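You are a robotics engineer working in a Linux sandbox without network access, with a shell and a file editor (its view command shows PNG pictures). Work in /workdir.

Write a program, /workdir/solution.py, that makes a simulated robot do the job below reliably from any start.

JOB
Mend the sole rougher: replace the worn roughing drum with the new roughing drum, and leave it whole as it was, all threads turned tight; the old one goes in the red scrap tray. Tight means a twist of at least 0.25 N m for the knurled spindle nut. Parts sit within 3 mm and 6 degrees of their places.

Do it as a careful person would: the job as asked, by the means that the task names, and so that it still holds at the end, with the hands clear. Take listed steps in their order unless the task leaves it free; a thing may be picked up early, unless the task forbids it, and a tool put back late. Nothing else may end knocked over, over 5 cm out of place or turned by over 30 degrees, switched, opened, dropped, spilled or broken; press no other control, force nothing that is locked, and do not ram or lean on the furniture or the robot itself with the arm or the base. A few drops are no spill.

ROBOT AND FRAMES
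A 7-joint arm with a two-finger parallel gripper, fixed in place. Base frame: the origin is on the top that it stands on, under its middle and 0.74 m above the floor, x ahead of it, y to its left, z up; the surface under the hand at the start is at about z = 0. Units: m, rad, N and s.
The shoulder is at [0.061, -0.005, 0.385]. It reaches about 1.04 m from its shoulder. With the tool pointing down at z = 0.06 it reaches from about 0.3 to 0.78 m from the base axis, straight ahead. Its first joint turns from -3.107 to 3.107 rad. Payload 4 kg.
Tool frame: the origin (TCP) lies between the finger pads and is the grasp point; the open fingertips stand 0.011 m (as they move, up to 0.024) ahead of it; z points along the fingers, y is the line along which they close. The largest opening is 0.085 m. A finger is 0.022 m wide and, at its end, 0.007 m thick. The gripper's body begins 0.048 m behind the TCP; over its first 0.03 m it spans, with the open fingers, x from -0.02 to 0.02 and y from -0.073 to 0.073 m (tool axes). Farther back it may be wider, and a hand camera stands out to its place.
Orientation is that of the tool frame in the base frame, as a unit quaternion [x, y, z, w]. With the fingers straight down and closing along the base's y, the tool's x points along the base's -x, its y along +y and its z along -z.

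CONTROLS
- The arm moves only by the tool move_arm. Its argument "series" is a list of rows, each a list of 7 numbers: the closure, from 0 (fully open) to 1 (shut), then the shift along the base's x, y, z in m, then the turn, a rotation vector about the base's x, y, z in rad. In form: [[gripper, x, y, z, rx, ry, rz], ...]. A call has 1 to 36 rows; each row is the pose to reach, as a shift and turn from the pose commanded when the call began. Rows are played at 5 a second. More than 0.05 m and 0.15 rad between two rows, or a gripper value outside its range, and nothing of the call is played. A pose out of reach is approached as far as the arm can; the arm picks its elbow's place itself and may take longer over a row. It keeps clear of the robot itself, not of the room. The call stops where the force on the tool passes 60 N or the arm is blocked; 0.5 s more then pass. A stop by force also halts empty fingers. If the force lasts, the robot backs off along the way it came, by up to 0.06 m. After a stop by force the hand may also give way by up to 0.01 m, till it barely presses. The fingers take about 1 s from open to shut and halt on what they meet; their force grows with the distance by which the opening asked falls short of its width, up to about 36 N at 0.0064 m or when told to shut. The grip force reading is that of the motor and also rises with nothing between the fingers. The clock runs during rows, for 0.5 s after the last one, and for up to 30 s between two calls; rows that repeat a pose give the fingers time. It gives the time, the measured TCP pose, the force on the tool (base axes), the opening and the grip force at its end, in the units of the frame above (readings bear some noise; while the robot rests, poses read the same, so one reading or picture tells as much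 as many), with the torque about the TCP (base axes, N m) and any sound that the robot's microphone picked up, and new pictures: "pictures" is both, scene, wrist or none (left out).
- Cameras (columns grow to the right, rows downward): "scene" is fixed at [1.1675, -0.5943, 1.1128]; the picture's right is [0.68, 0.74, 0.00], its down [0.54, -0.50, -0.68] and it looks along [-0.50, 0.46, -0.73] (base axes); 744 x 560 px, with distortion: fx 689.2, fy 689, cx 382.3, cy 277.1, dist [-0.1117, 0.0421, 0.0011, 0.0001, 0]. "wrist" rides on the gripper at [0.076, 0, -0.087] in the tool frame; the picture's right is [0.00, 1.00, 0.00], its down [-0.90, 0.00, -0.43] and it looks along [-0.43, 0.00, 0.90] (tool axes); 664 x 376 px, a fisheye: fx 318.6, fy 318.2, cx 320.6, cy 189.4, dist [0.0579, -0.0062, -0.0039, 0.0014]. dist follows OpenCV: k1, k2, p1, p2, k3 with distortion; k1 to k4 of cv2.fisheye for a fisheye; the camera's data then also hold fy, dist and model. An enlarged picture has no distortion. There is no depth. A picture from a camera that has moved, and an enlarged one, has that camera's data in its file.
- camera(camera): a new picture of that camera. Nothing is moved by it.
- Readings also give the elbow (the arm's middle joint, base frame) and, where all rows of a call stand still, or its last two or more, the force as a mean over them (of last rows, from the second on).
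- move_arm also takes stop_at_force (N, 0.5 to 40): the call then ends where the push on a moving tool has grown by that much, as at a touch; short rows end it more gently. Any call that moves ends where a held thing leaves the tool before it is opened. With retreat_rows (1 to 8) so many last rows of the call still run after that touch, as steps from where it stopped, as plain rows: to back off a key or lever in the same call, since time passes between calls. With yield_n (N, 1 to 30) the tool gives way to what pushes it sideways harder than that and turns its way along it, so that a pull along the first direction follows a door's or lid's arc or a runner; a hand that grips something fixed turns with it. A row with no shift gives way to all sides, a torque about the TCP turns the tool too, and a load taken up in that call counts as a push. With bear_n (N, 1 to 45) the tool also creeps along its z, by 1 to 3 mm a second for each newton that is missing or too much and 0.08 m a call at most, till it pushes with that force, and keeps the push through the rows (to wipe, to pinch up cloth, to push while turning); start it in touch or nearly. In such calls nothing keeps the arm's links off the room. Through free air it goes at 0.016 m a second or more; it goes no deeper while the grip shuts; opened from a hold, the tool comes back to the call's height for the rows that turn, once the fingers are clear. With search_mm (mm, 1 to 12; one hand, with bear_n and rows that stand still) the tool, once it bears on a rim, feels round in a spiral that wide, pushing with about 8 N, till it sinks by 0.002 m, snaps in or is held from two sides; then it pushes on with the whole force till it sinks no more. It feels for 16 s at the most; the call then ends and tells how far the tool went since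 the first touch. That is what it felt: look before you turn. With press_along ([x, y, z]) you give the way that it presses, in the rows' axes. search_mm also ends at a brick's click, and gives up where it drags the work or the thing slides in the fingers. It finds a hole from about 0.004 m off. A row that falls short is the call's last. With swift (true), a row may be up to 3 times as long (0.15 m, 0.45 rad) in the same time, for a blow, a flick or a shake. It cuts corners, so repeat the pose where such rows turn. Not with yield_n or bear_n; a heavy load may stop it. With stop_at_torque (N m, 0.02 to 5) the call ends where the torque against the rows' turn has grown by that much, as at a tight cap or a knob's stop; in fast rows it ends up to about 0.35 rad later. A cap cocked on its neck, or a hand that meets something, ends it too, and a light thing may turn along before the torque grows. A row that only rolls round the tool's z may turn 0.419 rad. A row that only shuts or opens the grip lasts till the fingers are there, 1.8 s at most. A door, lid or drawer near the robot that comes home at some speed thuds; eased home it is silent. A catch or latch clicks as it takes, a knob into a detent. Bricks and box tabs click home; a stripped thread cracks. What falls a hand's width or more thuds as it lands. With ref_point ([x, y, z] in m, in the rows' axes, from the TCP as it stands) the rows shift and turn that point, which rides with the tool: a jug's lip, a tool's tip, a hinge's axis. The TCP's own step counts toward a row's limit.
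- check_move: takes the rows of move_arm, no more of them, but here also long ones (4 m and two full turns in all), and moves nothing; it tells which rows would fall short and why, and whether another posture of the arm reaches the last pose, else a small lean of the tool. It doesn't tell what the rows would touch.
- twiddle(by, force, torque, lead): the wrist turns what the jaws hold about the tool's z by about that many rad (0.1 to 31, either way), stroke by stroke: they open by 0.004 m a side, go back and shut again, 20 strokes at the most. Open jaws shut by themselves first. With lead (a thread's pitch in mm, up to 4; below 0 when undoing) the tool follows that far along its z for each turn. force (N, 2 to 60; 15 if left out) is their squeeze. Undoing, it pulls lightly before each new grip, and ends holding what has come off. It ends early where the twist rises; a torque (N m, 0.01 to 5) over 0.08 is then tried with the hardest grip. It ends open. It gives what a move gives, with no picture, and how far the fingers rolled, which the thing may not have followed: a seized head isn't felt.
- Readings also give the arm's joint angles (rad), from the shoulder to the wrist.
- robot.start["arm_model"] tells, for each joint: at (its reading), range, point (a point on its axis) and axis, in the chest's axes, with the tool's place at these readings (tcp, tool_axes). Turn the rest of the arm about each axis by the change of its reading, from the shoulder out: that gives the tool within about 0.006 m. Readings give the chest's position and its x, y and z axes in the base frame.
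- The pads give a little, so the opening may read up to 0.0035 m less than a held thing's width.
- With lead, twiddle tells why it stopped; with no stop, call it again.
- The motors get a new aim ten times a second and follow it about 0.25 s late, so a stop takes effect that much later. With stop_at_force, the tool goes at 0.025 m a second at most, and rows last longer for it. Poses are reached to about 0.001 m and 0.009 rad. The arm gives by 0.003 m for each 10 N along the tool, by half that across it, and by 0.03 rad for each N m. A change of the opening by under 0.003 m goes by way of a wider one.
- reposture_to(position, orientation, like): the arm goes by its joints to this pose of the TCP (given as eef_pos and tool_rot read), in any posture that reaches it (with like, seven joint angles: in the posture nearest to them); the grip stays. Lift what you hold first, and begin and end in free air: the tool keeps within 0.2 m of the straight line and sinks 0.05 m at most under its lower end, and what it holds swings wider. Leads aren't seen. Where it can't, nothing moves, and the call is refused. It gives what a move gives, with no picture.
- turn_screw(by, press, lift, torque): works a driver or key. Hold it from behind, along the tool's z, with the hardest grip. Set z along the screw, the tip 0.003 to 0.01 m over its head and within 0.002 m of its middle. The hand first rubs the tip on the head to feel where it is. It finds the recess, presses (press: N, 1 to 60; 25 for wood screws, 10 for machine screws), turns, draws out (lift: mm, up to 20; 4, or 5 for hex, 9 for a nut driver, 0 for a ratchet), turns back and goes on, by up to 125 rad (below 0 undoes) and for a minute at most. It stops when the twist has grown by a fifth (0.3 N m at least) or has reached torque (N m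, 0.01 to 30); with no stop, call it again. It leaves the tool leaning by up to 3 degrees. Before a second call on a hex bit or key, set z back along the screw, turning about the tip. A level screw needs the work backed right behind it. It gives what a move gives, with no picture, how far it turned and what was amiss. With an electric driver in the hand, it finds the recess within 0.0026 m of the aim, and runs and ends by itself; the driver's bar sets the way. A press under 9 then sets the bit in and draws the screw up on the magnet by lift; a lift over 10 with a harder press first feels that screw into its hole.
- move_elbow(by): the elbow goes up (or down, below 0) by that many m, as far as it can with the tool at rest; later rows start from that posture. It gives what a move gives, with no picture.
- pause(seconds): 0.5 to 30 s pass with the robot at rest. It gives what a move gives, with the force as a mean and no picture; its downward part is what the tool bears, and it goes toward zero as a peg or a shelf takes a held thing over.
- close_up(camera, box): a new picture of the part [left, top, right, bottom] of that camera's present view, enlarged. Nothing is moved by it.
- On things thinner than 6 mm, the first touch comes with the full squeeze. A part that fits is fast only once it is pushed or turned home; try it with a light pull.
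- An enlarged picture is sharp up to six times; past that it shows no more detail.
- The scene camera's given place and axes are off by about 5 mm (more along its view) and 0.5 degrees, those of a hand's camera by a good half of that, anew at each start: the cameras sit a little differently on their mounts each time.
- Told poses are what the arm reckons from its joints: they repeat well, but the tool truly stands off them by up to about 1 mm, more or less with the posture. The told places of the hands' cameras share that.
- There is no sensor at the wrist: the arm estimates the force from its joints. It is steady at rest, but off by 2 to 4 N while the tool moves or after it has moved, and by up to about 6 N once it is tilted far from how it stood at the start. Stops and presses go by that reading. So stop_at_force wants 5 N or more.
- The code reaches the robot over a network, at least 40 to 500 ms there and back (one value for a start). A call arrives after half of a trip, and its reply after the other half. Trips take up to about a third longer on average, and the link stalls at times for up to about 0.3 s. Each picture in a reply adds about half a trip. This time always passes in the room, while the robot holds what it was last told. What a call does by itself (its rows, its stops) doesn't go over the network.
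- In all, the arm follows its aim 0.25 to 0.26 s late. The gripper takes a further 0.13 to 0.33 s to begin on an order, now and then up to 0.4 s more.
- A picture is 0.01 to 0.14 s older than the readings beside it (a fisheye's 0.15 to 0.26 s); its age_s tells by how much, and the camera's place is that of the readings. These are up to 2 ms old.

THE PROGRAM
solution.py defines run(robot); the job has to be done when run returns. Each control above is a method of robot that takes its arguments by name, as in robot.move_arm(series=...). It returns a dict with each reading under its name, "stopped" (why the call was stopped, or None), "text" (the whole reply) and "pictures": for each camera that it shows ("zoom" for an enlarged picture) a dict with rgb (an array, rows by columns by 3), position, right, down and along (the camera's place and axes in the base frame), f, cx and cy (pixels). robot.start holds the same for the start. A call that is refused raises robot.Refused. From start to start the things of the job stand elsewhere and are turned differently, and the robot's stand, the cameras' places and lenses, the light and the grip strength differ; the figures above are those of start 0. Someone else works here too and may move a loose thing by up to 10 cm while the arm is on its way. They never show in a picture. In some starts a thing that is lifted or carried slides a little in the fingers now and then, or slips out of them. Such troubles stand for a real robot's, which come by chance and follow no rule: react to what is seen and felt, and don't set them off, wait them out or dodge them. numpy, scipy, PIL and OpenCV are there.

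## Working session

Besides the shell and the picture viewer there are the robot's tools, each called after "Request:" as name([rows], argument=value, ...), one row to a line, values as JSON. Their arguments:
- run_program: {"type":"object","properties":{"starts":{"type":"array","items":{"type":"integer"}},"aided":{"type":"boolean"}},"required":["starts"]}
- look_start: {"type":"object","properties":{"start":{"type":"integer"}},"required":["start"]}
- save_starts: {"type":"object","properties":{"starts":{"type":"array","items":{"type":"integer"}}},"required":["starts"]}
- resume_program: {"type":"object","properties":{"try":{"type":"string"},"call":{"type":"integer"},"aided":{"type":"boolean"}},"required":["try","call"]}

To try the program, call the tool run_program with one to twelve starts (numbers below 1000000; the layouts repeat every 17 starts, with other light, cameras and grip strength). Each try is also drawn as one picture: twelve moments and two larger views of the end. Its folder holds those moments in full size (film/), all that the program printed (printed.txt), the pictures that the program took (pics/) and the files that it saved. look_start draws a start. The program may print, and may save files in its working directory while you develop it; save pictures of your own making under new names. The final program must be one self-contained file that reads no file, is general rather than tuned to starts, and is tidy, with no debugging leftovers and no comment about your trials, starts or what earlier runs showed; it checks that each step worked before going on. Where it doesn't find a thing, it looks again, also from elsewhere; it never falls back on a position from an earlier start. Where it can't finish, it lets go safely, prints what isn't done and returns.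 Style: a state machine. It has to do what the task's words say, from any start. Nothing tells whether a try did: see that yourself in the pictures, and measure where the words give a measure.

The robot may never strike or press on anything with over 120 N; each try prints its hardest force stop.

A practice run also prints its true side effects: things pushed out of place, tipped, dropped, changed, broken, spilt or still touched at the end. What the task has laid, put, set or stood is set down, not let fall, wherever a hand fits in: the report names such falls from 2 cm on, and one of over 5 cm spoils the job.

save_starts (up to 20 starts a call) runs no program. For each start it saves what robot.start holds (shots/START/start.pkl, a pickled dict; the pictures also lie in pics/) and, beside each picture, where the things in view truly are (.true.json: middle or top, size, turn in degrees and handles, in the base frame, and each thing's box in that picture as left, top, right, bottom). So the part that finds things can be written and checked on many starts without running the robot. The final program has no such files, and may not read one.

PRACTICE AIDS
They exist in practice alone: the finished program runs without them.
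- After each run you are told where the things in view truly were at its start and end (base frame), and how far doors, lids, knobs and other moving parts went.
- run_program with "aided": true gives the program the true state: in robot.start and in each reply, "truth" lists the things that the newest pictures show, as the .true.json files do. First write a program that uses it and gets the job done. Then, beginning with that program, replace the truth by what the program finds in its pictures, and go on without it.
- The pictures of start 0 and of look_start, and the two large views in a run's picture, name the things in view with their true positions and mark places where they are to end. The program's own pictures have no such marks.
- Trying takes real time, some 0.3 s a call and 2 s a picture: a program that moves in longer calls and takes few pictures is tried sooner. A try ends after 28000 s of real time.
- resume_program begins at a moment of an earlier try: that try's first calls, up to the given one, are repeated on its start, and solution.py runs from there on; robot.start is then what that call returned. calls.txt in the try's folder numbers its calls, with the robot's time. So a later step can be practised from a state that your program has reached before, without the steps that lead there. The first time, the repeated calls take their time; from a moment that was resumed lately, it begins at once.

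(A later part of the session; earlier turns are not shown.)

```bash
cd /workdir && cat dev/e_job.py
```

```text
# ---------------------------------------------------------------- the parts and how they are held

Hold = collections.namedtuple("Hold", "centre width floor headings")
Grasp = collections.namedtuple("Grasp", "cost tool pose hold")
ALL_ROUND = np.arange(24) * np.pi / 12
SQUEEZE = 0.0055
PITCH, THREAD_START = 1.75, 0.138
SNUG, FIRM = 0.35, 1.2  # twists at which screwing stops; the fingers slip on the nut before the second one
TILT_RANGE = (-0.8, 1.05)


@dataclasses.dataclass(eq=False)
class Part:
    name: str
    shape: Shape
    seat: float  # height of its foot on the machine
    holds: list  # the usual one first; the fingertips keep above a hold's floor
    period: float = 0.0  # the least turn about its axis after which it looks the same; 0 for a round part
    tilt: float = 0.0  # the hand's usual tilt, which keeps the palm off the spindle
    reversible: bool = False


guard = Part("guard", GUARD, GUARD_SEAT, [Hold((0, 0.012, 0.137), 0.014, 0.130, (0, np.pi)),
                                         Hold((0, 0.012, 0.137), 0.042, 0.130, (np.pi / 2, -np.pi / 2))], 2 * np.pi)
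nut = Part("spindle nut", NUT, 0.128, [Hold((0, 0, 0.011), 0.036, 0.003, ALL_ROUND)], np.pi / 5)
flange = Part("clamp flange", FLANGE, 0.116, [Hold((0, 0, 0.006), 0.0405, 0.002, ALL_ROUND)], reversible=True)
brush = Part("brass brush", BRUSH, 0.092, [Hold((0, 0, 0.018), 0.0343, 0.0135, ALL_ROUND),
                                           Hold((0, 0, 0.006), 0.070, 0.002, ALL_ROUND)])
spacer = Part("spacer", SPACER, 0.078, [Hold((0, 0, 0.007), 0.0285, 0.002, ALL_ROUND)], reversible=True)
worn_drum, new_drum = (
    Part(name, shape, 0.042, [Hold((0, 0, 0.018), 0.0507, 0.005, ALL_ROUND)], tilt=0.61, reversible=True)
    for name, shape in (("worn drum", WORN_DRUM), ("new drum", NEW_DRUM)))

ASIDE, IN_TRAY, SEATED = "laid aside", "put in the scrap tray", "fitted to the machine"
STACK = [spacer, brush, flange, nut, guard]
STEPS = [*((part, ASIDE) for part in reversed(STACK)), (worn_drum, IN_TRAY),
         *((part, SEATED) for part in [new_drum, *STACK])]

LEVEL = (0.01, 0.01, 0.001, 0, 0, 0.15)
LOOSE = (0.01, 0.01, 0.01, 0.15, 0.15, 0.15)
GRIPPED = (0.001, 0.001, 0.002, 0.015, 0.015, 0.1)
GLIMPSED, SEEN, PLAIN = 0.33, 0.42, 0.55  # ratings of a sighting
BENCH = np.mgrid[-0.45:0.45:0.01, -0.32:0.2:0.01, :1].squeeze(-1).T  # spots on the table, in the machine's frame


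def hand_on(hold, heading, tilt):
    """The tool's pose in the frame of a part that it grips."""
    tool = frame(hold.centre) @ backed(hand_pose((0, 0, 0), heading, tilt), fingertip(hold.width) - hold.width / 7)
    return raised(tool, hold.floor - lowest_fingertip(tool, hold)) if abs(tilt) < 1.1 else tool


def opening_for(hold):
    return min(WIDEST, hold.width + 0.018)


def lowest_fingertip(tool, hold):
    corners = [(x, y, fingertip(hold.width)) for x in (-0.011, 0.011) for y in (-hold.width / 2, hold.width / 2)]
    return apply(tool, corners)[:, 2].min()


def bottom_of(part, pose):
    return apply(pose, part.shape.points)[:, 2].min()


def turned_over(part, pose):
    return pose @ frame(part.shape.middle, (np.pi, 0, 0)) @ frame(-part.shape.middle)


def swivelled(pose, pivot, turn):
    return frame(pivot, turn) @ frame(-pivot) @ pose


def stances(part, leans, level):
    """The ways in which a part may rest on a level, at some leans of its axis, with its middle over the origin."""
    poses = []
    for lean in leans:
        if part.reversible and lean > np.pi / 2:
            continue
        steep = abs(np.sin(lean)) < 0.01
        rolls = np.arange(8) * np.pi / 4 if part is guard and not steep else [0]
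        period = part.period if steep else np.pi if part.reversible and lean == np.pi / 2 else 2 * np.pi
        for turn, roll in itertools.product(turns_of(part.shape, period), rolls):
            pose = turn @ frame(turn=(0, lean, 0)) @ upright(0, 0, 0, roll) @ frame(-part.shape.middle)
            poses.append(raised(pose, level - bottom_of(part, pose)))
    return poses


# ---------------------------------------------------------------- the job

State = enum.Enum("State", "SURVEY CHOOSE APPROACH GRASP UNSCREW LIFT CARRY LOWER SCREW RELEASE "
                           "HUNT GIVE_UP FINISH DONE")


class Mending:
    """The state machine: each state is the method of its name, and gives the next state."""

    def __init__(self, robot):
        self.arm = Arm(robot)
        self.steps = list(STEPS)
        self.machine = self.tray = self.leaflet = None
        self.scene_shift = np.eye(4)
        self.spots = self.room = None  # places on the table, and how much bare table lies round each
        self.places = {}  # where each part was last seen or put
        self.grip = self.held = None  # the chosen grasp, and the part's pose in the tool frame while it is held
        self.goal = self.setting = None  # where the held part is going, and the pose that it is to have there
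        self.failures = []  # tool poses that did not work in this step
        self.troubles, self.tight = 0, False
        self.fallen = self.examined = False  # what has befallen the part since it was last gripped

    @property
    def part(self):
        return self.steps[0][0]

    def run(self):
        state = State.SURVEY
        while state is not State.DONE:
            try:
                state = getattr(self, state.name.lower())()
            except (Setback, self.arm.robot.Refused) as setback:
                state = self.recover(state, setback)

    def recover(self, state, setback):
        print(f"{state.name.lower()} ({self.part.name if self.steps else 'end'}): {setback}")
        self.troubles += 1
        if state in (State.GIVE_UP, State.FINISH):
            return State.FINISH if state is State.GIVE_UP else State.DONE
        if isinstance(setback, Dropped):
            self.places[self.part], self.held, self.fallen = self.arm.tool @ self.held, None, True
        if isinstance(setback, Hindered) and state in (State.APPROACH, State.GRASP):
            self.failures.append(self.grip.tool)
        if self.troubles > 10:
            return State.GIVE_UP
        if state is State.SURVEY:
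            return State.SURVEY
        return State.HUNT if self.held is None else State.LIFT

    # ------------------------------------------------------------ what is where

    def bodies(self, without=None):
        fixed = [(BASE, self.machine), (SPINDLE, self.machine), (WALLS, self.machine), (ROBOT_STAND, np.eye(4)),
                 (TRAY_WALLS, self.tray), (LEAFLET_STAND, self.leaflet)]
        loose = [(part.shape, pose) for part, pose in self.places.items() if part is not without]
        return [(shape, pose) for shape, pose in fixed + loose if pose is not None]

    def on_axis(self, pose):
        return apart(pose, self.machine) < 0.005 and pose[2, 3] > 0.025 and lean_of(pose) < 0.3

    def achieved(self, part, goal):
        pose = self.places[part]
        if goal == IN_TRAY:
            middle = apply(inverse(self.tray) @ pose, part.shape.middle)
            return np.abs(middle[:2]).max() < 0.045 and middle[2] < 0.036
        if goal == ASIDE:
            cramped = self.fallen and self.room_at(pose[None, :3, 3], part)[0] < -0.025
            return lean_of(pose) < 0.1 and pose[2, 3] < 0.003 and not cramped
        seat = raised(self.machine, part.seat)
        turned = abs(wrap(yaw_of(pose) - yaw_of(seat))) if part is guard else 0
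        return (np.linalg.norm(pose[:3, 3] - seat[:3, 3]) < 0.003 and max(lean_of(pose), turned) < 0.07
                and (self.tight or part is not nut))

    def room_at(self, spots, part):
        """By how much the part, stood on each spot, would leave more room than the fingers need."""
        others = [body for body in self.bodies(part) if body[0] is not GUARD] + [(TRAY, self.tray)]
        room = distance_to(others, spots * (1, 1, 0) + 0.003 * UP)
        if part is not guard and guard in self.places:
            room = np.minimum(room, np.linalg.norm(spots[:, :2] - self.places[guard][:2, 3], axis=1) - 0.09)
        return room - self.footprint(part)

    @staticmethod
    def footprint(part):
        return 0.085 if part is guard else part.shape.points[:, 0].max() + 0.03

    def parking_spots(self, part):
        """Free places in easy reach, the best first: the tall guard keeps off the work, the rest off the edge."""
        def away(place):
            return np.linalg.norm(self.spots[:, :2] - place[:2], axis=1)

        room = np.minimum(self.room - self.footprint(part), self.room_at(self.spots, part))
        reach, way = away(SHOULDER), away(self.machine[:, 3])
        merit = np.interp(room, (-0.1, 0, 0.015), (-3, 0, 0.15)) + np.minimum(self.room, 0.09)
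        merit -= np.interp(reach, (0, 0.3, 0.37, 0.62, 0.68, 1), (6, 0.2, 0, 0, 0.2, 6))
        if part is guard:
            work = np.minimum(away(self.tray[:, 3]), away(self.places[new_drum][:, 3]))
            merit += 0.5 * np.minimum(work, 0.2) - 0.3 * np.abs(way - 0.3)
        else:
            merit += 0.4 * np.minimum(apply(inverse(self.machine), self.spots)[:, 1], 0) - 0.3 * way
        for _ in range(10):
            spot = self.spots[merit.argmax()]
            merit[away(spot) < 0.04] = -np.inf
            yield frame(spot)

    def table_votes(self, view):
        """For each spot: 1 where the view shows bare table, -2 where it shows something else, 0 where it is hidden."""
        pixels = view.project(self.spots)
        seen = look_up(view.open, pixels) * ~hidden_by(self.bodies(), view.pose[:3, 3], self.spots)
        return seen * (3.0 * (look_up(view.colours, pixels) >> list(COLOURS).index("table") & 1) - 2)

    def balance(self, camera, views):
        """Finds a camera's colour cast and exposure from the way that it shows the table."""
        rgb = np.vstack([look_up(view.image, view.project(self.spots))[self.table_votes(view) > 0] for view in views])
        if len(rgb) > 50:
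            self.arm.gains[camera] = TABLE_RGB / np.percentile(rgb, 40, axis=0)
        for view in views:
            view.sort_colours(self.arm.gains[camera])

    def map_table(self, views):
        """Finds how much bare table lies round each spot."""
        bare = sum(map(self.table_votes, views)).reshape(BENCH.shape[:2]) > 0
        self.room = 0.01 * cv2.distanceTransform(np.pad(np.uint8(bare), 1), cv2.DIST_L2, 5)[1:-1, 1:-1].ravel()

    # ------------------------------------------------------------ looking

    def travel(self, target):
        load = np.zeros((0, 3)) if self.held is None else apply(self.held, self.part.shape.points[::5])
        self.arm.travel(target, ON_TABLE + self.bodies(), load)

    def look_over(self, position, height, roll, cameras="wrist"):
        """A picture of a place from above, with the hand leant and drawn back no more than reach and room demand."""
        above, options = hand_pose((*position[:2], height), azimuth(position) + roll), []
        for lean, axis, back in itertools.product((0, 0.25, 0.5, 0.75), circle(1, 8), (0, 0.1, 0.2)):
            tool = backed(swivelled(above, position * (1, 1, 0), np.r_[lean * axis, 0]), back)
            options.append((strain(tool) + 10 * lean + 40 * back, tool))
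        for cost, tool in sorted(options, key=lambda option: option[0]):
            if cost < np.inf and gaps([tool], hand_spheres(WIDEST), ON_TABLE + self.bodies()).min() > 0.04:
                self.travel(tool)
                return self.arm.look(cameras)
        raise Hindered("there is no view of the place")

    def scene_view(self):
        view = self.arm.view("scene")
        view.pose = self.scene_shift @ view.pose
        return view

    def look_about(self, first):
        """Pictures from above one place on the bench after another, beginning with the given one."""
        if self.machine is None:
            way = first[:2] - SHOULDER[:2]
            places = [np.r_[SHOULDER[:2] + reach * way / np.linalg.norm(way), 0] for reach in (0.3, 0.55)]
        else:
            grid = apply(self.machine, list(itertools.product((-0.4, -0.14, 0.14, 0.42), (-0.1, 0.22), [0])))
            reach = np.linalg.norm((grid - SHOULDER)[:, :2], axis=1)
            places = sorted(grid[(reach > 0.2) & (reach < 0.9)], key=lambda place: np.linalg.norm(place - first))
        for place in [first, *places]:
            with contextlib.suppress(Hindered):
                views = [self.look_over(place, 0.38, -1.2), self.look_over(place, 0.38, 1.2, "both")]
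                yield place, views + [self.scene_view()]

    def find_machine(self):
        def batches():
            yield [self.arm.view(camera) for camera in ("scene", "wrist") if camera in self.arm.reading["pictures"]]
            yield from (views for _, views in self.look_about(self.arm.aim[:3, 3]))

        for views in batches():
            sighting = best_of(search(MACHINE, [view], turns_of(MACHINE), SHOULDER, 0.85, LEVEL) for view in views)
            if sighting.rating > SEEN:
                return sighting.pose
        raise Setback("the machine is nowhere to be seen")

    def calibrate(self, views):
        """Finds the machine's exact pose together with the error of the wrist camera's mount."""
        stance = upright(0, 0, 0, yaw_of(self.machine))
        seeming = [search(MACHINE, [view], [stance], self.machine[:3, 3], 0.02, LEVEL) for view in views]
        if min(sighting.rating for sighting in seeming) < 0.25:
            raise Setback("the machine does not show from all sides")
        places = np.array([sighting.pose[:3, 3] * (1, 1, 0) for sighting in seeming])
        axes = np.array([np.hstack([np.eye(3), -view.pose[:3, :3]]) for view in views])
        solved = np.linalg.solve(np.einsum("vij,vik->jk", axes, axes) + np.diag([0, 0, 9, 0.1, 0.1, 0.1]),
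                                 np.einsum("vij,vi->j", axes, places))
        for view in views:
            view.pose = view.pose @ frame(solved[3:])
        start = upright(*solved[:2], 0, yaw_of(seeming[0].pose))
        sighting = fit(MACHINE, start, views, (0.003, 0.003, 0.0003, 0, 0, 0.03), (),
                       (0.004,) * 3 + (0.006,) * 3, (6, 5, 4, 3, 2, 2))
        if sighting.rating < SEEN:
            raise Setback("the views of the machine do not agree")
        for view in views:
            view.pose = view.pose @ sighting.mount
        self.machine, self.arm.mount = sighting.pose, self.arm.mount @ frame(solved[3:]) @ sighting.mount

    def find_on_table(self, name, shape, turns, views, around):
        """Looks for a standing thing in the given pictures, and then from elsewhere."""
        others = [body for body in self.bodies() if body[0] is not TRAY_WALLS or shape is not TRAY]
        for place, views in itertools.chain([(around, views)], self.look_about(around)):
            for batch in [views, *([view] for view in views)]:
                sighting = search(shape, batch, turns, place, 0.55, LEVEL, others)
                if sighting.rating > SEEN:
                    return sighting.pose
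< truncated lines 290-438 >
... grip, pose, hold)

    def askew_grasps(self):
        """The ways to grip a part that is not upright, best such that it can be set down erect."""
        part, seen = self.part, self.places[self.part]
        poses = [seen, turned_over(part, seen)] if part.reversible else [seen]
        for pose, hold, tilt in itertools.product(poses, part.holds, np.arange(-2.6, 2.65, 0.1)):
            for heading in hold.headings:
                tool = pose @ hand_on(hold, heading, tilt)
                if tool[2, 2] < -0.25 and tool[2, 0] > -0.75 and abs(tool[2, 1]) < 0.7:
                    tool = raised(tool, max(0.0, bottom_of(part, pose) + 0.0015 - lowest_fingertip(tool, hold)))
                    cost = 12 * abs(tilt - np.clip(tilt, *TILT_RANGE)) + 3 * abs(tool[2, 1]) + 0.5 * abs(tilt)
                    unsuited = part is brush and (hold is part.holds[0]) == (abs(tilt) > 1.1)
                    yield Grasp(cost + 30 * unsuited, tool, pose, hold)

    def plan_grasp(self):
        pose = self.places[self.part]
        options = self.upright_grasps() if lean_of(pose) < 0.3 else self.askew_grasps()
        self.grip = self.cheapest(options, self.hover_height(pose))
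        if self.grip is None:
            raise Setback("it cannot be reached")

    def placing(self, setting):
        """The tool's pose that gives the held part its setting, or comes as near to that as the hand can tilt."""
        tool, hold = setting @ inverse(self.held), self.grip.hold
        heading, tilt = heading_of(tool), np.arctan2(tool[2, 0], -tool[2, 2])
        screwing = self.part is nut and self.goal == SEATED
        palm = np.array([sphere for sphere in hand_spheres(hold.width) if sphere[2] < -0.05])
        if screwing or abs(tilt) > 1.3 or gaps([tool], palm, ON_TABLE).min() < 0.004:
            for lesser in [0] if screwing else np.linspace(np.clip(tilt, -1.3, 1.3), 0, 30):
                tool = hand_pose((0, 0, 0), heading, lesser)
                pose = tool @ self.held
                tool = shifted(tool, setting[:3, 3] - (*pose[:2, 3], bottom_of(self.part, pose)))
                if gaps([tool], palm, ON_TABLE).min() > 0.004:
                    break
        return raised(tool, max(0.0, 0.0005 - lowest_fingertip(tool, hold)))

    def plan_setting(self):
        """Chooses where and at which turn the held part goes down, and gives the tool's pose for that."""
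        part, goal = self.steps[0]
        grip = inverse(self.grip.pose) @ self.grip.tool
        tilt = np.arccos(np.clip(-grip[2, 2], -1, 1))
        fit_for_goal = self.grip.hold is part.holds[0] and lean_of(self.grip.pose) < 0.3
        fit_for_goal &= part is not nut or (tilt < 0.1 and lean_of(frame(turn=(np.pi, 0, 0)) @ self.held) < 0.12)
        choices = [(goal, self.destination())] if goal != ASIDE and fit_for_goal else []
        for self.goal, place in choices + [(ASIDE, spot) for spot in self.parking_spots(part)]:
            best = self.best_setting(place, self.grip.hold, self.placing)
            if best is not None:
                self.setting = best.pose
                return best.tool
        raise Setback("there is no place to put it")

    def hover_height(self, place):
        """How far over its place a part has to be before it may move sideways."""
        clear = max(0.0, SPINDLE_TOP + (0.03 if self.part is guard else 0.02) - place[2, 3])
        return clear if apart(place, self.machine) < 0.06 else min(clear, 0.055)

    # ------------------------------------------------------------ the states

    def survey(self):
        self.machine, self.places = None, {}
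        self.machine = self.find_machine()
        self.places = {guard: raised(self.machine, guard.seat)}
        middle = self.machine[:3, 3]
        tour = ((0.38, -np.pi / 2), (0.26, -np.pi / 2), (0.26, 0), (0.26, np.pi / 2), (0.38, np.pi / 2))
        views = [*(self.look_over(middle, *stop) for stop in tour), self.look_over(middle, 0.38, 0, "both")]
        self.calibrate(views)
        self.places = {part: raised(self.machine, part.seat) for part in [worn_drum, *STACK]}
        self.spots = apply(self.machine, BENCH.reshape(-1, 3))
        scene, wide = self.arm.view("scene"), [views[0], *views[4:]]
        self.balance("wrist", views)
        self.balance("scene", [scene])
        stance = upright(0, 0, 0, yaw_of(self.machine))
        seeming = search(MACHINE, [scene], [stance], middle, 0.03, LEVEL)
        if seeming.rating > SEEN:
            self.scene_shift = self.machine @ inverse(seeming.pose)
            wide.append(self.scene_view())
        behind = apply(self.machine, (0, 0.25, 0))
        leaflet = search(LEAFLET, wide, [upright(0, 0, 0, yaw) @ stance for yaw in np.arange(-0.56, 0.6, 0.07)],
                         behind, 0.35, LEVEL, self.bodies())
        self.leaflet = leaflet.pose if leaflet.rating > 0.25 else None
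        self.tray = self.find_on_table("scrap tray", TRAY, turns_of(TRAY, np.pi / 2), wide, middle)
        self.places[new_drum] = self.find_on_table(new_drum.name, NEW_DRUM, [np.eye(4)], wide, middle)
        self.map_table(views)
        return State.CHOOSE

    def choose(self):
        """Goes on to the first step that is not done; what has fallen into its place is set down there again."""
        while self.steps and self.achieved(*self.steps[0]):
            if self.fallen and self.steps[0][1] != ASIDE and self.troubles < 6:
                break
            self.steps.pop(0)
            self.troubles, self.failures, self.fallen, self.examined = 0, [], False, False
        return State.APPROACH if self.steps else State.FINISH

    def approach(self):
        """Comes down on a loose part in two stages and looks at each, as it may be moved meanwhile."""
        part = self.part
        for _ in range(5):
            self.plan_grasp()
            self.arm.width = opening_for(self.grip.hold)
            if self.on_axis(self.places[part]):
                self.travel(backed(self.grip.tool, 0.04 + max(0.0, SPINDLE_TOP - self.grip.tool[2, 3])))
                return State.GRASP
            self.travel(backed(self.grip.tool, 0.12))
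            if self.home_in(0.12, 0.01) and self.home_in(0.04, 0.004):
                return State.GRASP
            self.arm.line(backed(self.grip.tool, 0.12))
        raise Setback("it does not keep still")

    def home_in(self, distance, tolerance):
        """Looks from behind the grasp; tells whether the part is near where it was, and if so corrects the grasp."""
        part = self.part
        self.arm.line(backed(self.grip.tool, distance))
        believed, sighting = self.places[part], self.sight(self.arm.look())
        if self.examined and sighting.rating < PLAIN:  # one poor view does not outweigh those from three sides
            return True
        if sighting.rating < SEEN:
            raise Setback("it is not where it was")
        self.places[part] = found = self.settled(sighting.pose)
        change = found @ inverse(believed)
        if part is not guard:
            pivot, moved = (apply(pose, part.shape.middle) for pose in (believed, found))
            change = shifted(swivelled(np.eye(4), pivot, np.cross(believed[:3, 2], found[:3, 2])), moved - pivot)
        if apart(found, believed) > tolerance or np.linalg.norm(turn_between(np.eye(4), change)) > 0.2:
            return False
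        self.grip = self.grip._replace(tool=change @ self.grip.tool, pose=change @ self.grip.pose)
        return True

    def grasp(self):
        tool, hold = self.grip.tool, self.grip.hold
        self.arm.line(backed(tool, 0.03))
        if self.arm.press_to(tool, 8) and np.linalg.norm((self.arm.aim - tool)[:3, 3]) > 0.002:
            self.failures.append(tool)
            raise Setback("the fingers have met something")
        if self.part is nut and self.on_axis(self.grip.pose):
            return State.UNSCREW
        return self.close_on(hold.width - SQUEEZE, inverse(tool) @ self.grip.pose)

    def close_on(self, width, held):
        self.arm.set_fingers(width)
        if abs(self.arm.reading["opening"] - self.grip.hold.width) > 0.004:
            self.failures.append(self.grip.tool)
            raise Setback("the fingers have not closed on it")
        self.arm.held_width, self.held, self.fallen, self.examined = self.grip.hold.width, held, False, False
        del self.places[self.part]
        return State.LIFT

    def unscrew(self):
        self.tight, options = False, {}
        for _ in range(5):
            why = self.arm.twiddle(by=-25, force=20, lead=-0.85 * PITCH, **options)
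            if "come off" in why:
                state = self.close_on(self.grip.hold.width - 0.0072, inverse(self.grip.tool) @ self.grip.pose)
                unwound = raised(self.grip.tool, self.arm.aim[2, 3] + 0.004 - self.grip.tool[2, 3])
                self.arm.travel(unwound, ON_TABLE)
                return state
            options = {"torque": 1.5} if why else {}
        raise Setback("it does not come off")

    def lift(self):
        pose = self.arm.aim @ self.held
        foot = frame((*pose[:2, 3], bottom_of(self.part, pose)))
        self.arm.line(raised(self.arm.aim, self.hover_height(foot)), 0.015)
        return State.CARRY

    def carry(self):
        """Takes the part over its place, and looks at how it is held and, at the tray, where that now stands."""
        for _ in range(5):
            tool = self.plan_setting()
            if self.goal != IN_TRAY:
                self.travel(raised(tool, self.hover_height(self.setting)))
                self.measure_held(self.arm.look())
                if np.linalg.norm(turn_between(tool, self.placing(self.setting))) < 0.08:
                    return State.LOWER
                continue
            self.travel(raised(tool, 0.14))
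            for height in (0.14, 0.06):
                self.arm.line(raised(self.placing(self.setting), height))
                view = self.arm.look()
                self.measure_held(view)
                before, self.tray = self.tray, self.sight_tray(view)
                self.setting[:2, 3] = self.tray[:2, 3]
                if apart(before, self.tray) > 0.01:
                    break
            else:
                return State.LOWER
        raise Setback("it, or its place, does not keep still")

    def sight_tray(self, view):
        turns, around = turns_of(TRAY, np.pi / 2), self.tray[:3, 3]
        others = [body for body in self.bodies() if body[0] is not TRAY_WALLS]
        others.append((self.part.shape, self.arm.tool @ self.held))
        sighting = best_of([fit(TRAY, self.tray, [view], LEVEL, others),
                            search(TRAY, [view], turns, around, 0.13, LEVEL, others)])
        return sighting.pose if sighting.rating > SEEN else self.find_on_table("scrap tray", TRAY, turns, [], around)

    def lower(self):
        """Lowers the part till it rests, and makes sure that it has come all the way down."""
        part, fitting = self.part, self.goal == SEATED
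        rest = THREAD_START if part is nut and fitting else self.setting[2, 3]
        tool = raised(self.placing(self.setting), rest - self.setting[2, 3])
        self.arm.line(raised(tool, 0.015 + (SPINDLE_TOP - rest if fitting else 0)))
        for _ in range(4):
            if not self.arm.press_to(raised(tool, -0.009), 12 if fitting else 8):
                break
            short = self.arm.aim[2, 3] - tool[2, 3]
            if short > 0.0025 and self.measure_held(self.arm.look()) > GLIMPSED:
                short = bottom_of(part, self.arm.tool @ self.held) - rest
            if short < (0.003 if fitting else 0.008):
                return State.SCREW if part is nut and fitting else State.RELEASE
            if not fitting:
                break
            self.arm.feel_down()
            tool = shifted(tool, (self.arm.aim - tool)[:3, 3] * (1, 1, 0))
        self.failures.append(tool)
        raise Setback("it has not come to rest in its place")

    def screw(self):
        start, why = self.arm.aim[2, 3], ""
        self.held, self.arm.held_width, self.places[nut] = None, None, self.setting
        while not why and start - self.arm.aim[2, 3] < SPINDLE_TOP - nut.seat + 0.002:
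            why = self.arm.twiddle(by=25, force=30, lead=PITCH, torque=SNUG)
        self.tight = "torque asked for" in why and start - self.arm.aim[2, 3] > 0.005
        if self.tight:
            self.arm.twiddle(by=2, force=60, torque=FIRM)
        return State.RELEASE

    def release(self):
        """Lets go, backs off and looks at where the part has come to lie."""
        part = self.part
        toppling = self.held is not None and lean_of(self.arm.aim @ self.held) > 0.3
        self.places[part], self.held = self.setting, None
        self.arm.set_fingers(self.grip.hold.width + 0.014)
        self.arm.line(backed(self.arm.aim, 0.07), 0.015)
        if toppling:
            return State.HUNT
        sighting = self.sight(self.arm.look())
        if sighting.rating < SEEN:
            raise Setback("it is not seen where it was put")
        self.places[part] = self.settled(sighting.pose) if self.goal != IN_TRAY else sighting.pose
        if self.goal == self.steps[0][1] and not self.achieved(*self.steps[0]):
            raise Setback("it does not sit as it should")
        return State.CHOOSE

    def hunt(self):
        """Follows up the leads to a part whose place is in doubt, till one of them is beyond doubt."""
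        part, found = self.part, []
        self.arm.set_fingers(max(self.arm.width, self.arm.reading["opening"] + 0.012))
        self.arm.rise(min(0.3, self.arm.aim[2, 3] + 0.07))
        lost = self.places[part][:3, 3]
        self.places[part] = frame(lost * (1, 1, 0)) if part is guard else self.places[part]
        self.arm.width = WIDEST
        for pose in self.leads(lost):
            with contextlib.suppress(Hindered):
                found.append(self.examine(pose))
            if best_of(found).rating > (SEEN if part is guard else PLAIN):
                break
        if best_of(found).rating < SEEN:
            print(f"The {part.name} is nowhere to be seen.")
            return State.GIVE_UP
        self.places[part], self.examined = self.settled(best_of(found).pose), True
        return State.CHOOSE

    def give_up(self):
        """Sets down whatever is still held."""
        if self.held is not None:
            self.steps.insert(0, (self.part, ASIDE))
            try:
                for state in (self.lift, self.carry, self.lower, self.release):
                    state()
            finally:
                self.steps.pop(0)
        return State.FINISH

    def finish(self):
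        for part, goal in self.steps:
            print(f"Not done: the {part.name} is not {goal}.")
        if not self.steps:
            print("The sole rougher is mended.")
        self.arm.set_fingers(max(self.arm.width, self.arm.reading["opening"] + 0.012))
        self.arm.rise(0.34)
        return State.DONE


def run(robot):
    Mending(robot).run()
```

```bash
cd /workdir && sed -n 280,445p dev/e_job.py
```

```text
        self.machine, self.arm.mount = sighting.pose, self.arm.mount @ frame(solved[3:]) @ sighting.mount

    def find_on_table(self, name, shape, turns, views, around):
        """Looks for a standing thing in the given pictures, and then from elsewhere."""
        others = [body for body in self.bodies() if body[0] is not TRAY_WALLS or shape is not TRAY]
        for place, views in itertools.chain([(around, views)], self.look_about(around)):
            for batch in [views, *([view] for view in views)]:
                sighting = search(shape, batch, turns, place, 0.55, LEVEL, others)
                if sighting.rating > SEEN:
                    return sighting.pose
        raise Setback(f"the {name} is nowhere to be seen")

    def sight(self, view):
        """Looks for the part where it is believed to be, or as far from there as someone may have pushed it."""
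        part, pose = self.part, self.places[self.part]
        standing, threaded = lean_of(pose) < 0.01, self.on_axis(pose)
        turns = turns_of(part.shape, part.period if standing and not (threaded and part is guard) else 0)
        stance = shifted(pose, -pose[:3, 3] * (1, 1, 0))
        doubt = (0.001, 0.001, 0.004, 0.02, 0.02, 0.15) if threaded else LEVEL if standing else np.divide(LOOSE, 4)
        if threaded:
            return best_of(fit(part.shape, pose @ turn, [view], doubt, self.bodies(part)) for turn in turns)
        found = [fit(part.shape, pose, [view], doubt, self.bodies(part))]
        for extent in (0.01, 0.13):
            found += candidates(part.shape, [view], [turn @ stance for turn in turns], pose[:3, 3], extent, doubt,
                                self.bodies(part))
            if best_of(found).rating > 0.65:
                break
        return best_of(found)

    def measure_held(self, view):
        """Finds how the part sits between the fingers now, as it may have slid down or swivelled; tells if it shows."""
        part, tool, centre = self.part, self.arm.tool, self.grip.hold.centre
        before, hinge = tool @ self.held, tool[:3, 1]
        pivot = apply(before, centre)

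        def likelihood(sighting):
            rating, pose = sighting[:2]
            change = np.r_[apply(pose, centre) - pivot, turn_between(before, pose) @ hinge]
            return rating - 0.015 * np.sum((change / (0.003, 0.003, 0.01, 0.1)) ** 2)

        changes = itertools.product(turns_of(part.shape, part.period if part is nut else 0),
                                    np.linspace(-0.12, 0.12, 7 if part is guard else 3), np.linspace(-0.012, 0.004, 5))
        guesses = [raised(swivelled(before @ turn, pivot, by * hinge), rise) for turn, by, rise in changes]
        scans = sorted((view.scan(part.shape, pose, 0.0005 * tool[:3, :2].T) for pose in guesses), key=likelihood)
        poses = [before, *(pose for _, pose in scans[-6:])]
        best = max((fit(part.shape, pose, [view], GRIPPED, self.bodies()) for pose in poses), key=likelihood)
        if best.rating > GLIMPSED:
            twist = 0 if part is guard else turn_between(before, best.pose) @ before[:3, 2]
            self.held = inverse(tool) @ best.pose @ frame(turn=-twist * UP)
        return best.rating

    def find_fallen(self, views, around, extent, guesses=()):
        """Sightings of the part in any position, the best first: on the table, the tray, the base or the spindle."""
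        part, machine, others = self.part, self.machine[:3, 3], self.bodies(self.part)
        stacked = [bottom_of(other, pose) + 2 * other.shape.middle[2] for other, pose in self.places.items()
                   if other not in (part, guard) and self.on_axis(pose)]
        levels = [(0.0, around, extent), (0.015, self.tray[:3, 3], 0.06), (BLOCK_TOP, machine, 0.1),
                  *((level, machine, 0.03) for level in (max(stacked, default=new_drum.seat), SPINDLE_TOP))]
        levels = [(level, *min((around, extent), region, key=lambda square: square[1])) for level, *region in levels
                  if np.abs(region[0] - around)[:2].max() < extent + region[1]]
        found = [self.weighed(fit(part.shape, pose, views, LOOSE, others, reaches=(9, 6, 4, 3, 2, 2)))
                 for pose in guesses]
        for leans in ((0, np.pi / 2, np.pi), np.radians((25, 55, 115, 150))):
            for level, *square in levels:
                found += map(self.weighed, candidates(part.shape, views, stances(part, leans, level), *square,
                                                      LOOSE, others))
            if best_of(found).rating > (0.7 if guesses else PLAIN):
                break
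        return sorted(found, key=lambda sighting: -sighting.rating)

    def weighed(self, sighting):
        """The sighting, rated lower if the part would float, be sunk into something or lie under the robot."""
        shape, pose, others = self.part.shape, sighting.pose, self.bodies(self.part)
        middle = apply(pose, shape.middle)
        if overlaps(shape, pose, others) or ROBOT_STAND.hides(middle + UP, middle[None]).any():
            return sighting._replace(rating=0.0)
        supports = ON_TABLE + [body for body in others if body[0] not in (LEAFLET_STAND, ROBOT_STAND)]
        gap = distance_to(supports, apply(pose, shape.points)).min()
        credit = 1 if self.on_axis(pose) else np.interp(abs(gap), (0.005, 0.015), (1, 0.5))
        return sighting._replace(rating=credit * sighting.rating)

    def leads(self, lost):
        """Poses in which the part seems to lie, as seen from high above: at most three new ones from each place."""
        known = []
        for place, views in self.look_about(lost):
            enough = len(known) + 3
            for lead in self.find_fallen(views[:2], place, 0.35):
                middle = apply(lead.pose, self.part.shape.middle)
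                fresh = all(np.linalg.norm(middle - other) > 0.015 for other in known)
                if fresh and lead.rating > 0.3 and len(known) < enough:
                    known.append(middle)
                    yield lead.pose

    def examine(self, pose):
        """Looks from close by and from three sides at where the part seems to lie."""
        part, middle = self.part, apply(pose, self.part.shape.middle)
        self.places[part] = pose
        views = [self.look_over(middle, middle[2] + part.shape.radius + 0.09, roll) for roll in (1.3, 0, -1.3)]
        return best_of(self.find_fallen(views, middle, 0.015, [pose, turned_over(part, pose)]))

    def settled(self, pose):
        """The pose, stood exactly upright on the table or centred on the spindle if it nearly is so."""
        part = self.part
        if part.reversible and lean_of(pose) > np.pi / 2:
            pose = turned_over(part, pose)
        if lean_of(pose) < 0.12 and abs(pose[2, 3]) < 0.004:
            return upright(*pose[:2, 3], 0, yaw_of(pose))
        if self.on_axis(pose) and part is not guard:
            return upright(*self.machine[:2, 3], pose[2, 3], yaw_of(pose))
        return pose

    # ------------------------------------------------------------ planning

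    def cheapest(self, options, lift):
        """The grasp with the least cost, once reach, nearness to other things and earlier failures count in."""
        bodies, rated = self.bodies(self.part), []
        spheres = {hold.width: hand_spheres(opening_for(hold)) for hold in self.part.holds}
        for option in options:
            tool = option.tool
            cost = option.cost + max(strain(pose) for pose in (tool, backed(tool, 0.12), raised(tool, lift)))
            cost += sum(2 for pose in self.failures if apart(pose, tool) < 0.02
                        and np.linalg.norm(turn_between(pose, tool)) < 0.3)
            if cost < np.inf and gaps([tool], spheres[option.hold.width], ON_TABLE).min() > -0.001:
                rated.append(option._replace(cost=cost))
        best = None
        for option in sorted(rated, key=lambda option: option.cost):
            if best is not None and option.cost > best.cost:
                break
            sweep = [move(option.tool, by) for move in (backed, raised) for by in (0, 0.015, 0.035, 0.06, 0.09, 0.12)]
            gap = gaps(sweep, spheres[option.hold.width], bodies)
            cost = option.cost + 1500 * (np.maximum(0, 0.015 - gap) ** 2).sum()
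            if gap.min() > -0.003 and (best is None or cost < best.cost):
                best = option._replace(cost=cost)
        return best

    def destination(self):
        part, goal = self.steps[0]
        return raised(self.tray, TRAY_FLOOR) if goal == IN_TRAY else raised(self.machine, part.seat)

    def best_setting(self, place, hold, tool_for):
        """The easiest turn at which to set the part on a place; tool_for gives the tool's pose for the part's."""
        keyed = self.part is guard
        yaws = [0] if keyed and self.on_axis(place) else wrap(ALL_ROUND)
        settings = [upright(*place[:3, 3], yaw_of(self.machine) + yaw) for yaw in yaws]
        options = [Grasp(keyed * abs(yaw), tool_for(setting), setting, hold) for yaw, setting in zip(yaws, settings)]
        return self.cheapest(options, self.hover_height(place))

    def upright_grasps(self):
        """The ways to grip the standing part, at a cost that counts in how well they serve at its destination."""
        part, pose = self.part, self.places[self.part]
        for hold, extra, sign in itertools.product(part.holds, (0, 0.3, 0.6), (1, -1)):
            tilt, onward = sign * (part.tilt + extra), 0.0
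            for heading in hold.headings:
                grip = hand_on(hold, heading, tilt)
                if (self.steps[0][1] != ASIDE or part is guard) and (part is guard or heading == 0):
                    best = self.best_setting(self.destination(), hold, lambda setting: setting @ grip)
                    onward = 6.0 if best is None else best.cost
                cost = 3 * (hold is not part.holds[0]) + 4 * extra + 2 * (tilt < 0) + onward
                yield Grasp(cost + 4 * abs(tilt - np.clip(tilt, *TILT_RANGE)), pose @ grip, pose, hold)

    def askew_grasps(self):
        """The ways to grip a part that is not upright, best such that it can be set down erect."""
        part, seen = self.part, self.places[self.part]
        poses = [seen, turned_over(part, seen)] if part.reversible else [seen]
        for pose, hold, tilt in itertools.product(poses, part.holds, np.arange(-2.6, 2.65, 0.1)):
            for heading in hold.headings:
```

```bash
cd /workdir && cat dev/a_base.py dev/b_shapes.py
```

```text
"""Mends the sole rougher: takes it apart, swaps the worn drum for the new one and builds it up again.

Things are found by fitting models of their edges to the pictures. A state machine works through the steps,
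looks at each result, and goes looking for any part that has slipped, fallen or been moved.
"""
import collections
import contextlib
import dataclasses
import enum
import itertools

import cv2
import numpy as np
from scipy.spatial.transform import Rotation

UP = np.array([0.0, 0.0, 1.0])


# ---------------------------------------------------------------- poses (4 x 4 matrices)

def wrap(angle):
    return (angle + np.pi) % (2 * np.pi) - np.pi


def frame(position=(0, 0, 0), turn=(0, 0, 0)):
    pose = np.eye(4)
    pose[:3, :3] = Rotation.from_rotvec(turn).as_matrix()
    pose[:3, 3] = position
    return pose


def upright(x, y, z=0.0, yaw=0.0):
    return frame((x, y, z), (0, 0, yaw))


def inverse(pose):
    out = np.eye(4)
    out[:3, :3] = pose[:3, :3].T
    out[:3, 3] = -pose[:3, :3].T @ pose[:3, 3]
    return out


def apply(pose, points):
    return np.asarray(points, float) @ pose[:3, :3].T + pose[:3, 3]


def shifted(pose, by):
    return frame(by) @ pose


def raised(pose, by):
    return shifted(pose, (0, 0, by))


def turn_between(first, second):
    return Rotation.from_matrix(second[:3, :3] @ first[:3, :3].T).as_rotvec()


def blend(first, second, share):
    pose = frame(turn=share * turn_between(first, second)) @ first
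    pose[:3, 3] = first[:3, 3] + share * (second[:3, 3] - first[:3, 3])
    return pose


def apart(first, second):
    return np.linalg.norm(first[:2, 3] - second[:2, 3])


def yaw_of(pose):
    return np.arctan2(pose[1, 0], pose[0, 0])


def lean_of(pose):
    return np.arccos(np.clip(pose[2, 2], -1, 1))


def hand_pose(position, heading, tilt=0.0):
    """Fingers down with the camera towards the heading; a tilt swings the fingers that way too."""
    return frame(position, (0, 0, heading)) @ frame(turn=(np.pi, 0, 0)) @ frame(turn=(0, tilt, 0))


def heading_of(tool):
    return np.arctan2(tool[0, 1], -tool[1, 1])


def fingertip(opening):
    """How far the fingertips stand ahead of the TCP."""
    return np.sqrt(0.057 ** 2 - (opening / 2 - 0.005) ** 2) - 0.032


# ---------------------------------------------------------------- shapes, built of convex prisms

COLOURS = {  # ranges of hue (degrees), saturation and brightness
    "yellow": ((30, 65), (0.45, 1), (0.12, 1)), "teal": ((60, 205), (0.07, 0.55), (0.15, 0.9)),
    "red": ((-15, 20), (0.36, 1), (0.15, 1)), "blue": ((192, 240), (0.3, 1), (0.12, 1)),
    "dark": ((-30, 330), (0, 0.15), (0, 0.52)), "grey": ((-30, 330), (0, 0.14), (0.2, 1)),
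    "pale": ((-30, 330), (0, 0.35), (0.45, 1)), "table": ((15, 70), (0.05, 0.42), (0.3, 1))}
TABLE_RGB = np.array([0.755, 0.7, 0.59])  # as a camera without a cast shows it


def circle(radius, corners=32, start=0.0, end=None):
    angles = np.linspace(start, start + 2 * np.pi if end is None else end, corners, endpoint=end is not None)
    return radius * np.column_stack([np.cos(angles), np.sin(angles)])


def oblong(half_x, half_y, rounding=0.0, middle=(0, 0)):
    signs = ((1, 1), (-1, 1), (-1, -1), (1, -1))
    arcs = [circle(rounding, 5 if rounding else 1, k * np.pi / 2, (k + 1) * np.pi / 2) for k in range(4)]
    inner = np.array([half_x, half_y]) - rounding
    return np.vstack([arc + inner * sign for arc, sign in zip(arcs, signs)]) + middle


def trace(outline, height, step):
    """Evenly spaced points round an outline, with its direction and outward normal at each."""
    sides = np.roll(outline, -1, 0) - outline
    lengths = np.linalg.norm(sides, axis=1)
    starts = np.cumsum(lengths) - lengths
    count = max(12, int(lengths.sum() / step))
    run = (np.arange(count) + 0.5) * lengths.sum() / count
    side = np.searchsorted(starts, run) - 1
    along = np.column_stack([sides[side] / lengths[side, None], np.zeros(count)])
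    points = np.column_stack([outline[side], np.full(count, height)]) + along * (run - starts[side])[:, None]
    return points, along, np.cross(along, UP)


class Prism:
    """A convex solid: its planes, samples of its edges (point, direction, the two normals that meet there)
    and coloured patches (point, normal) on its side and ends. A hole is an outline drawn on both ends."""

    def __init__(self, outline, bottom, top, side=None, ends=None, hole=None, step=0.003, pose=np.eye(4)):
        walls = np.cross(np.column_stack([np.roll(outline, -1, 0) - outline, np.zeros(len(outline))]), UP)
        walls /= np.linalg.norm(walls, axis=1, keepdims=True)
        edges, creases, patches, colours = [], [], [], []
        for height, facing in ((top, UP), (bottom, -UP)):
            edges += [(point, along, facing, out) for point, along, out in zip(*trace(outline, height, step))]
            if hole is not None:
                edges += [(point, along, facing, facing) for point, along, _ in zip(*trace(hole, height, step))]
            if ends:
                points = trace(0.72 * outline + 0.28 * outline.mean(0), height, 4 * step)[0]
                patches += [(point, facing) for point in points]
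                colours += [list(COLOURS).index(ends)] * len(points)
        if side:
            points, _, outs = trace(outline, (bottom + top) / 2, 4 * step)
            patches += zip(points, outs)
            colours += [list(COLOURS).index(side)] * len(points)
        creases += [True] * len(edges)
        for corner, before, after in zip(outline, np.roll(walls, 1, 0), walls):
            for height in np.arange(bottom + step, top - step / 2, step):
                edges.append((np.r_[corner, height], UP, before, after))
                creases.append(before @ after < 0.6)
        self.creases, self.colours = np.array(creases), np.array(colours, int)
        self.edges = np.reshape(edges, (-1, 4, 3)) @ pose[:3, :3].T
        self.patches = np.reshape(patches, (-1, 2, 3)) @ pose[:3, :3].T
        self.edges[:, 0] += pose[:3, 3]
        self.patches[:, 0] += pose[:3, 3]
        self.normals = np.vstack([walls, UP, -UP]) @ pose[:3, :3].T
        self.offsets = np.r_[(walls[:, :2] * outline).sum(1), top, -bottom] + self.normals @ pose[:3, 3]

    def distance(self, points):
        return (points @ self.normals.T - self.offsets).max(-1)

    def hides(self, eye, points):
        rate = (eye - points) @ self.normals.T + 1e-12
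        crossing = (self.offsets - 0.0006 - points @ self.normals.T) / rate
        return np.where(rate < 0, crossing, 0).max(1, initial=0) < np.where(rate > 0, crossing, 1).min(1)


class Shape:
    def __init__(self, *prisms):
        self.prisms = prisms
        edges, creases, patches, colours = (np.concatenate([getattr(prism, name) for prism in prisms])
                                            for name in ("edges", "creases", "patches", "colours"))
        bare = self.distance(edges[:, 0]) > -0.0004
        self.edges, self.creases, self.points = edges[bare], creases[bare], edges[bare, 0]
        bare = self.distance(patches[:, 0] + 0.001 * patches[:, 1]) > 0
        self.patches, self.colours = patches[bare], colours[bare]
        self.middle = (self.points.min(0) + self.points.max(0)) / 2
        self.radius = np.linalg.norm(self.points - self.middle, axis=1).max()

    def distance(self, points):
        return np.min([prism.distance(points) for prism in self.prisms], 0)

    def hides(self, eye, points):
        return np.any([prism.hides(eye, points) for prism in self.prisms], 0)

    def edges_facing(self, eye):
        """Creases show from either side, curved walls only at their outline."""
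        first, second = (((eye - self.points) * self.edges[:, k]).sum(1) > 0 for k in (2, 3))
        return self.edges[np.where(self.creases, first | second, first ^ second)]

    def patches_facing(self, eye):
        rays = eye - self.patches[:, 0]
        facing = (rays * self.patches[:, 1]).sum(1) > 0.3 * np.linalg.norm(rays, axis=1)
        return self.patches[facing, 0], self.colours[facing]


def distance_to(bodies, points):
    """Distance of points from the nearest of some (shape, pose) bodies."""
    return np.min([shape.distance(apply(inverse(pose), points)) for shape, pose in bodies], 0)


def hidden_by(bodies, eye, points):
    hidden = np.zeros(len(points), bool)
    for shape, pose in bodies:
        hidden |= shape.hides(apply(inverse(pose), eye), apply(inverse(pose), points))
    return hidden


def overlaps(shape, pose, bodies):
    core = shape.middle + 0.7 * (shape.points[::5] - shape.middle)
    return bool(bodies) and np.mean(distance_to(bodies, apply(pose, core)) < 0) > 0.3


def ring(radius, bottom, top, side=None, ends=None, bore=0.0074, corners=32):
    return Prism(circle(radius, corners), bottom, top, side, ends, circle(bore, 16), 0.002)


def block(half_x, half_y, bottom, top, pose=np.eye(4)):
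    return Prism(oblong(half_x, half_y), bottom, top, step=1, pose=pose)


def post(radius, bottom, top, middle=(0, 0)):
    return Prism(circle(radius, 12) + middle, bottom, top, step=1)


def guard_prisms(foot):
    ears = [Prism(oblong(0.0123, 0.0118, 0.003, (x, 0)), foot, foot + 0.0051, hole=circle(0.0053, 12) + (x, 0))
            for x in (-PIN, PIN)]
    return [Prism(circle(0.0521, 24, -np.pi / 6, 7 * np.pi / 6), foot, foot + 0.124, "yellow", "yellow", step=0.004),
            Prism(oblong(0.0215, 0.0065, 0.002, (0, 0.012)), foot + 0.123, foot + 0.1432), *ears]


BLOCK_TOP, GUARD_SEAT, SPINDLE_TOP, PIN, TRAY_FLOOR = 0.030, 0.034, 0.140, 0.064, 0.004
BASE = Shape(Prism(oblong(0.1053, 0.0752, 0.010), 0, 0.0036, step=0.006),
             Prism(oblong(0.0845, 0.0696, 0.006), 0.002, BLOCK_TOP, None, "teal", step=0.006))
MACHINE = Shape(*BASE.prisms, *guard_prisms(GUARD_SEAT))
GUARD = Shape(*guard_prisms(0))
NUT = Shape(ring(0.019, 0.004, 0.0172, "dark", "dark", 0.0063, 10), ring(0.012, 0, 0.005, bore=0.0063))
FLANGE = Shape(ring(0.0208, 0, 0.0116, None, "grey"))
BRUSH = Shape(ring(0.0363, 0.0005, 0.0106, "yellow", "yellow"), ring(0.0179, 0.0106, 0.0231))
SPACER = Shape(ring(0.0149, 0, 0.014, "blue", "blue"))
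WORN_DRUM = Shape(ring(0.0264, 0, 0.0357, None, "dark"))
NEW_DRUM = Shape(ring(0.0265, 0, 0.036, "red", "dark"))
TRAY = Shape(Prism(oblong(0.0633, 0.0633, 0.012), 0, 0.040, "red", "red", step=0.005))
BOARD = frame((0, -0.0965, 0), (1.1, 0, 0))
LEAFLET = Shape(Prism(oblong(0.21, 0.149, middle=(0, 0.149)), -0.002, 0, None, "pale", step=0.012, pose=BOARD),
                Prism(oblong(0.047, 0.035, middle=(0.101, 0.048)), 0, 0.0002, None, "teal", step=0.006, pose=BOARD))

ON_TABLE = [(Shape(block(2, 2, -0.1, 0)), np.eye(4))]
WALLS = Shape(block(2, 0.5, -1, 2, frame((0, 0.94, 0))), block(0.5, 2, -1, 2, frame((-1.09, 0, 0))))
ROBOT_STAND = Shape(post(0.104, 0, 0.08), block(0.108, 0.17, 0.075, 0.106, frame((0.016, 0.042, 0))),
                    post(0.05, 0.1, 0.45, (0.06, 0)), post(0.035, 0.1, 0.8, (-0.04, 0.16)))
SPINDLE = Shape(post(0.006, BLOCK_TOP, SPINDLE_TOP), *(post(0.0035, BLOCK_TOP, 0.05, (x, 0)) for x in (-PIN, PIN)))
TRAY_WALLS = Shape(*(block(0.003, 0.065, 0, 0.04, upright(0, 0, 0, k * np.pi / 2) @ frame((0.062, 0, 0)))
                     for k in range(4)))
LEAFLET_STAND = Shape(block(0.21, 0.15, -0.1, 0, BOARD @ frame((0, 0.15, 0))))
```

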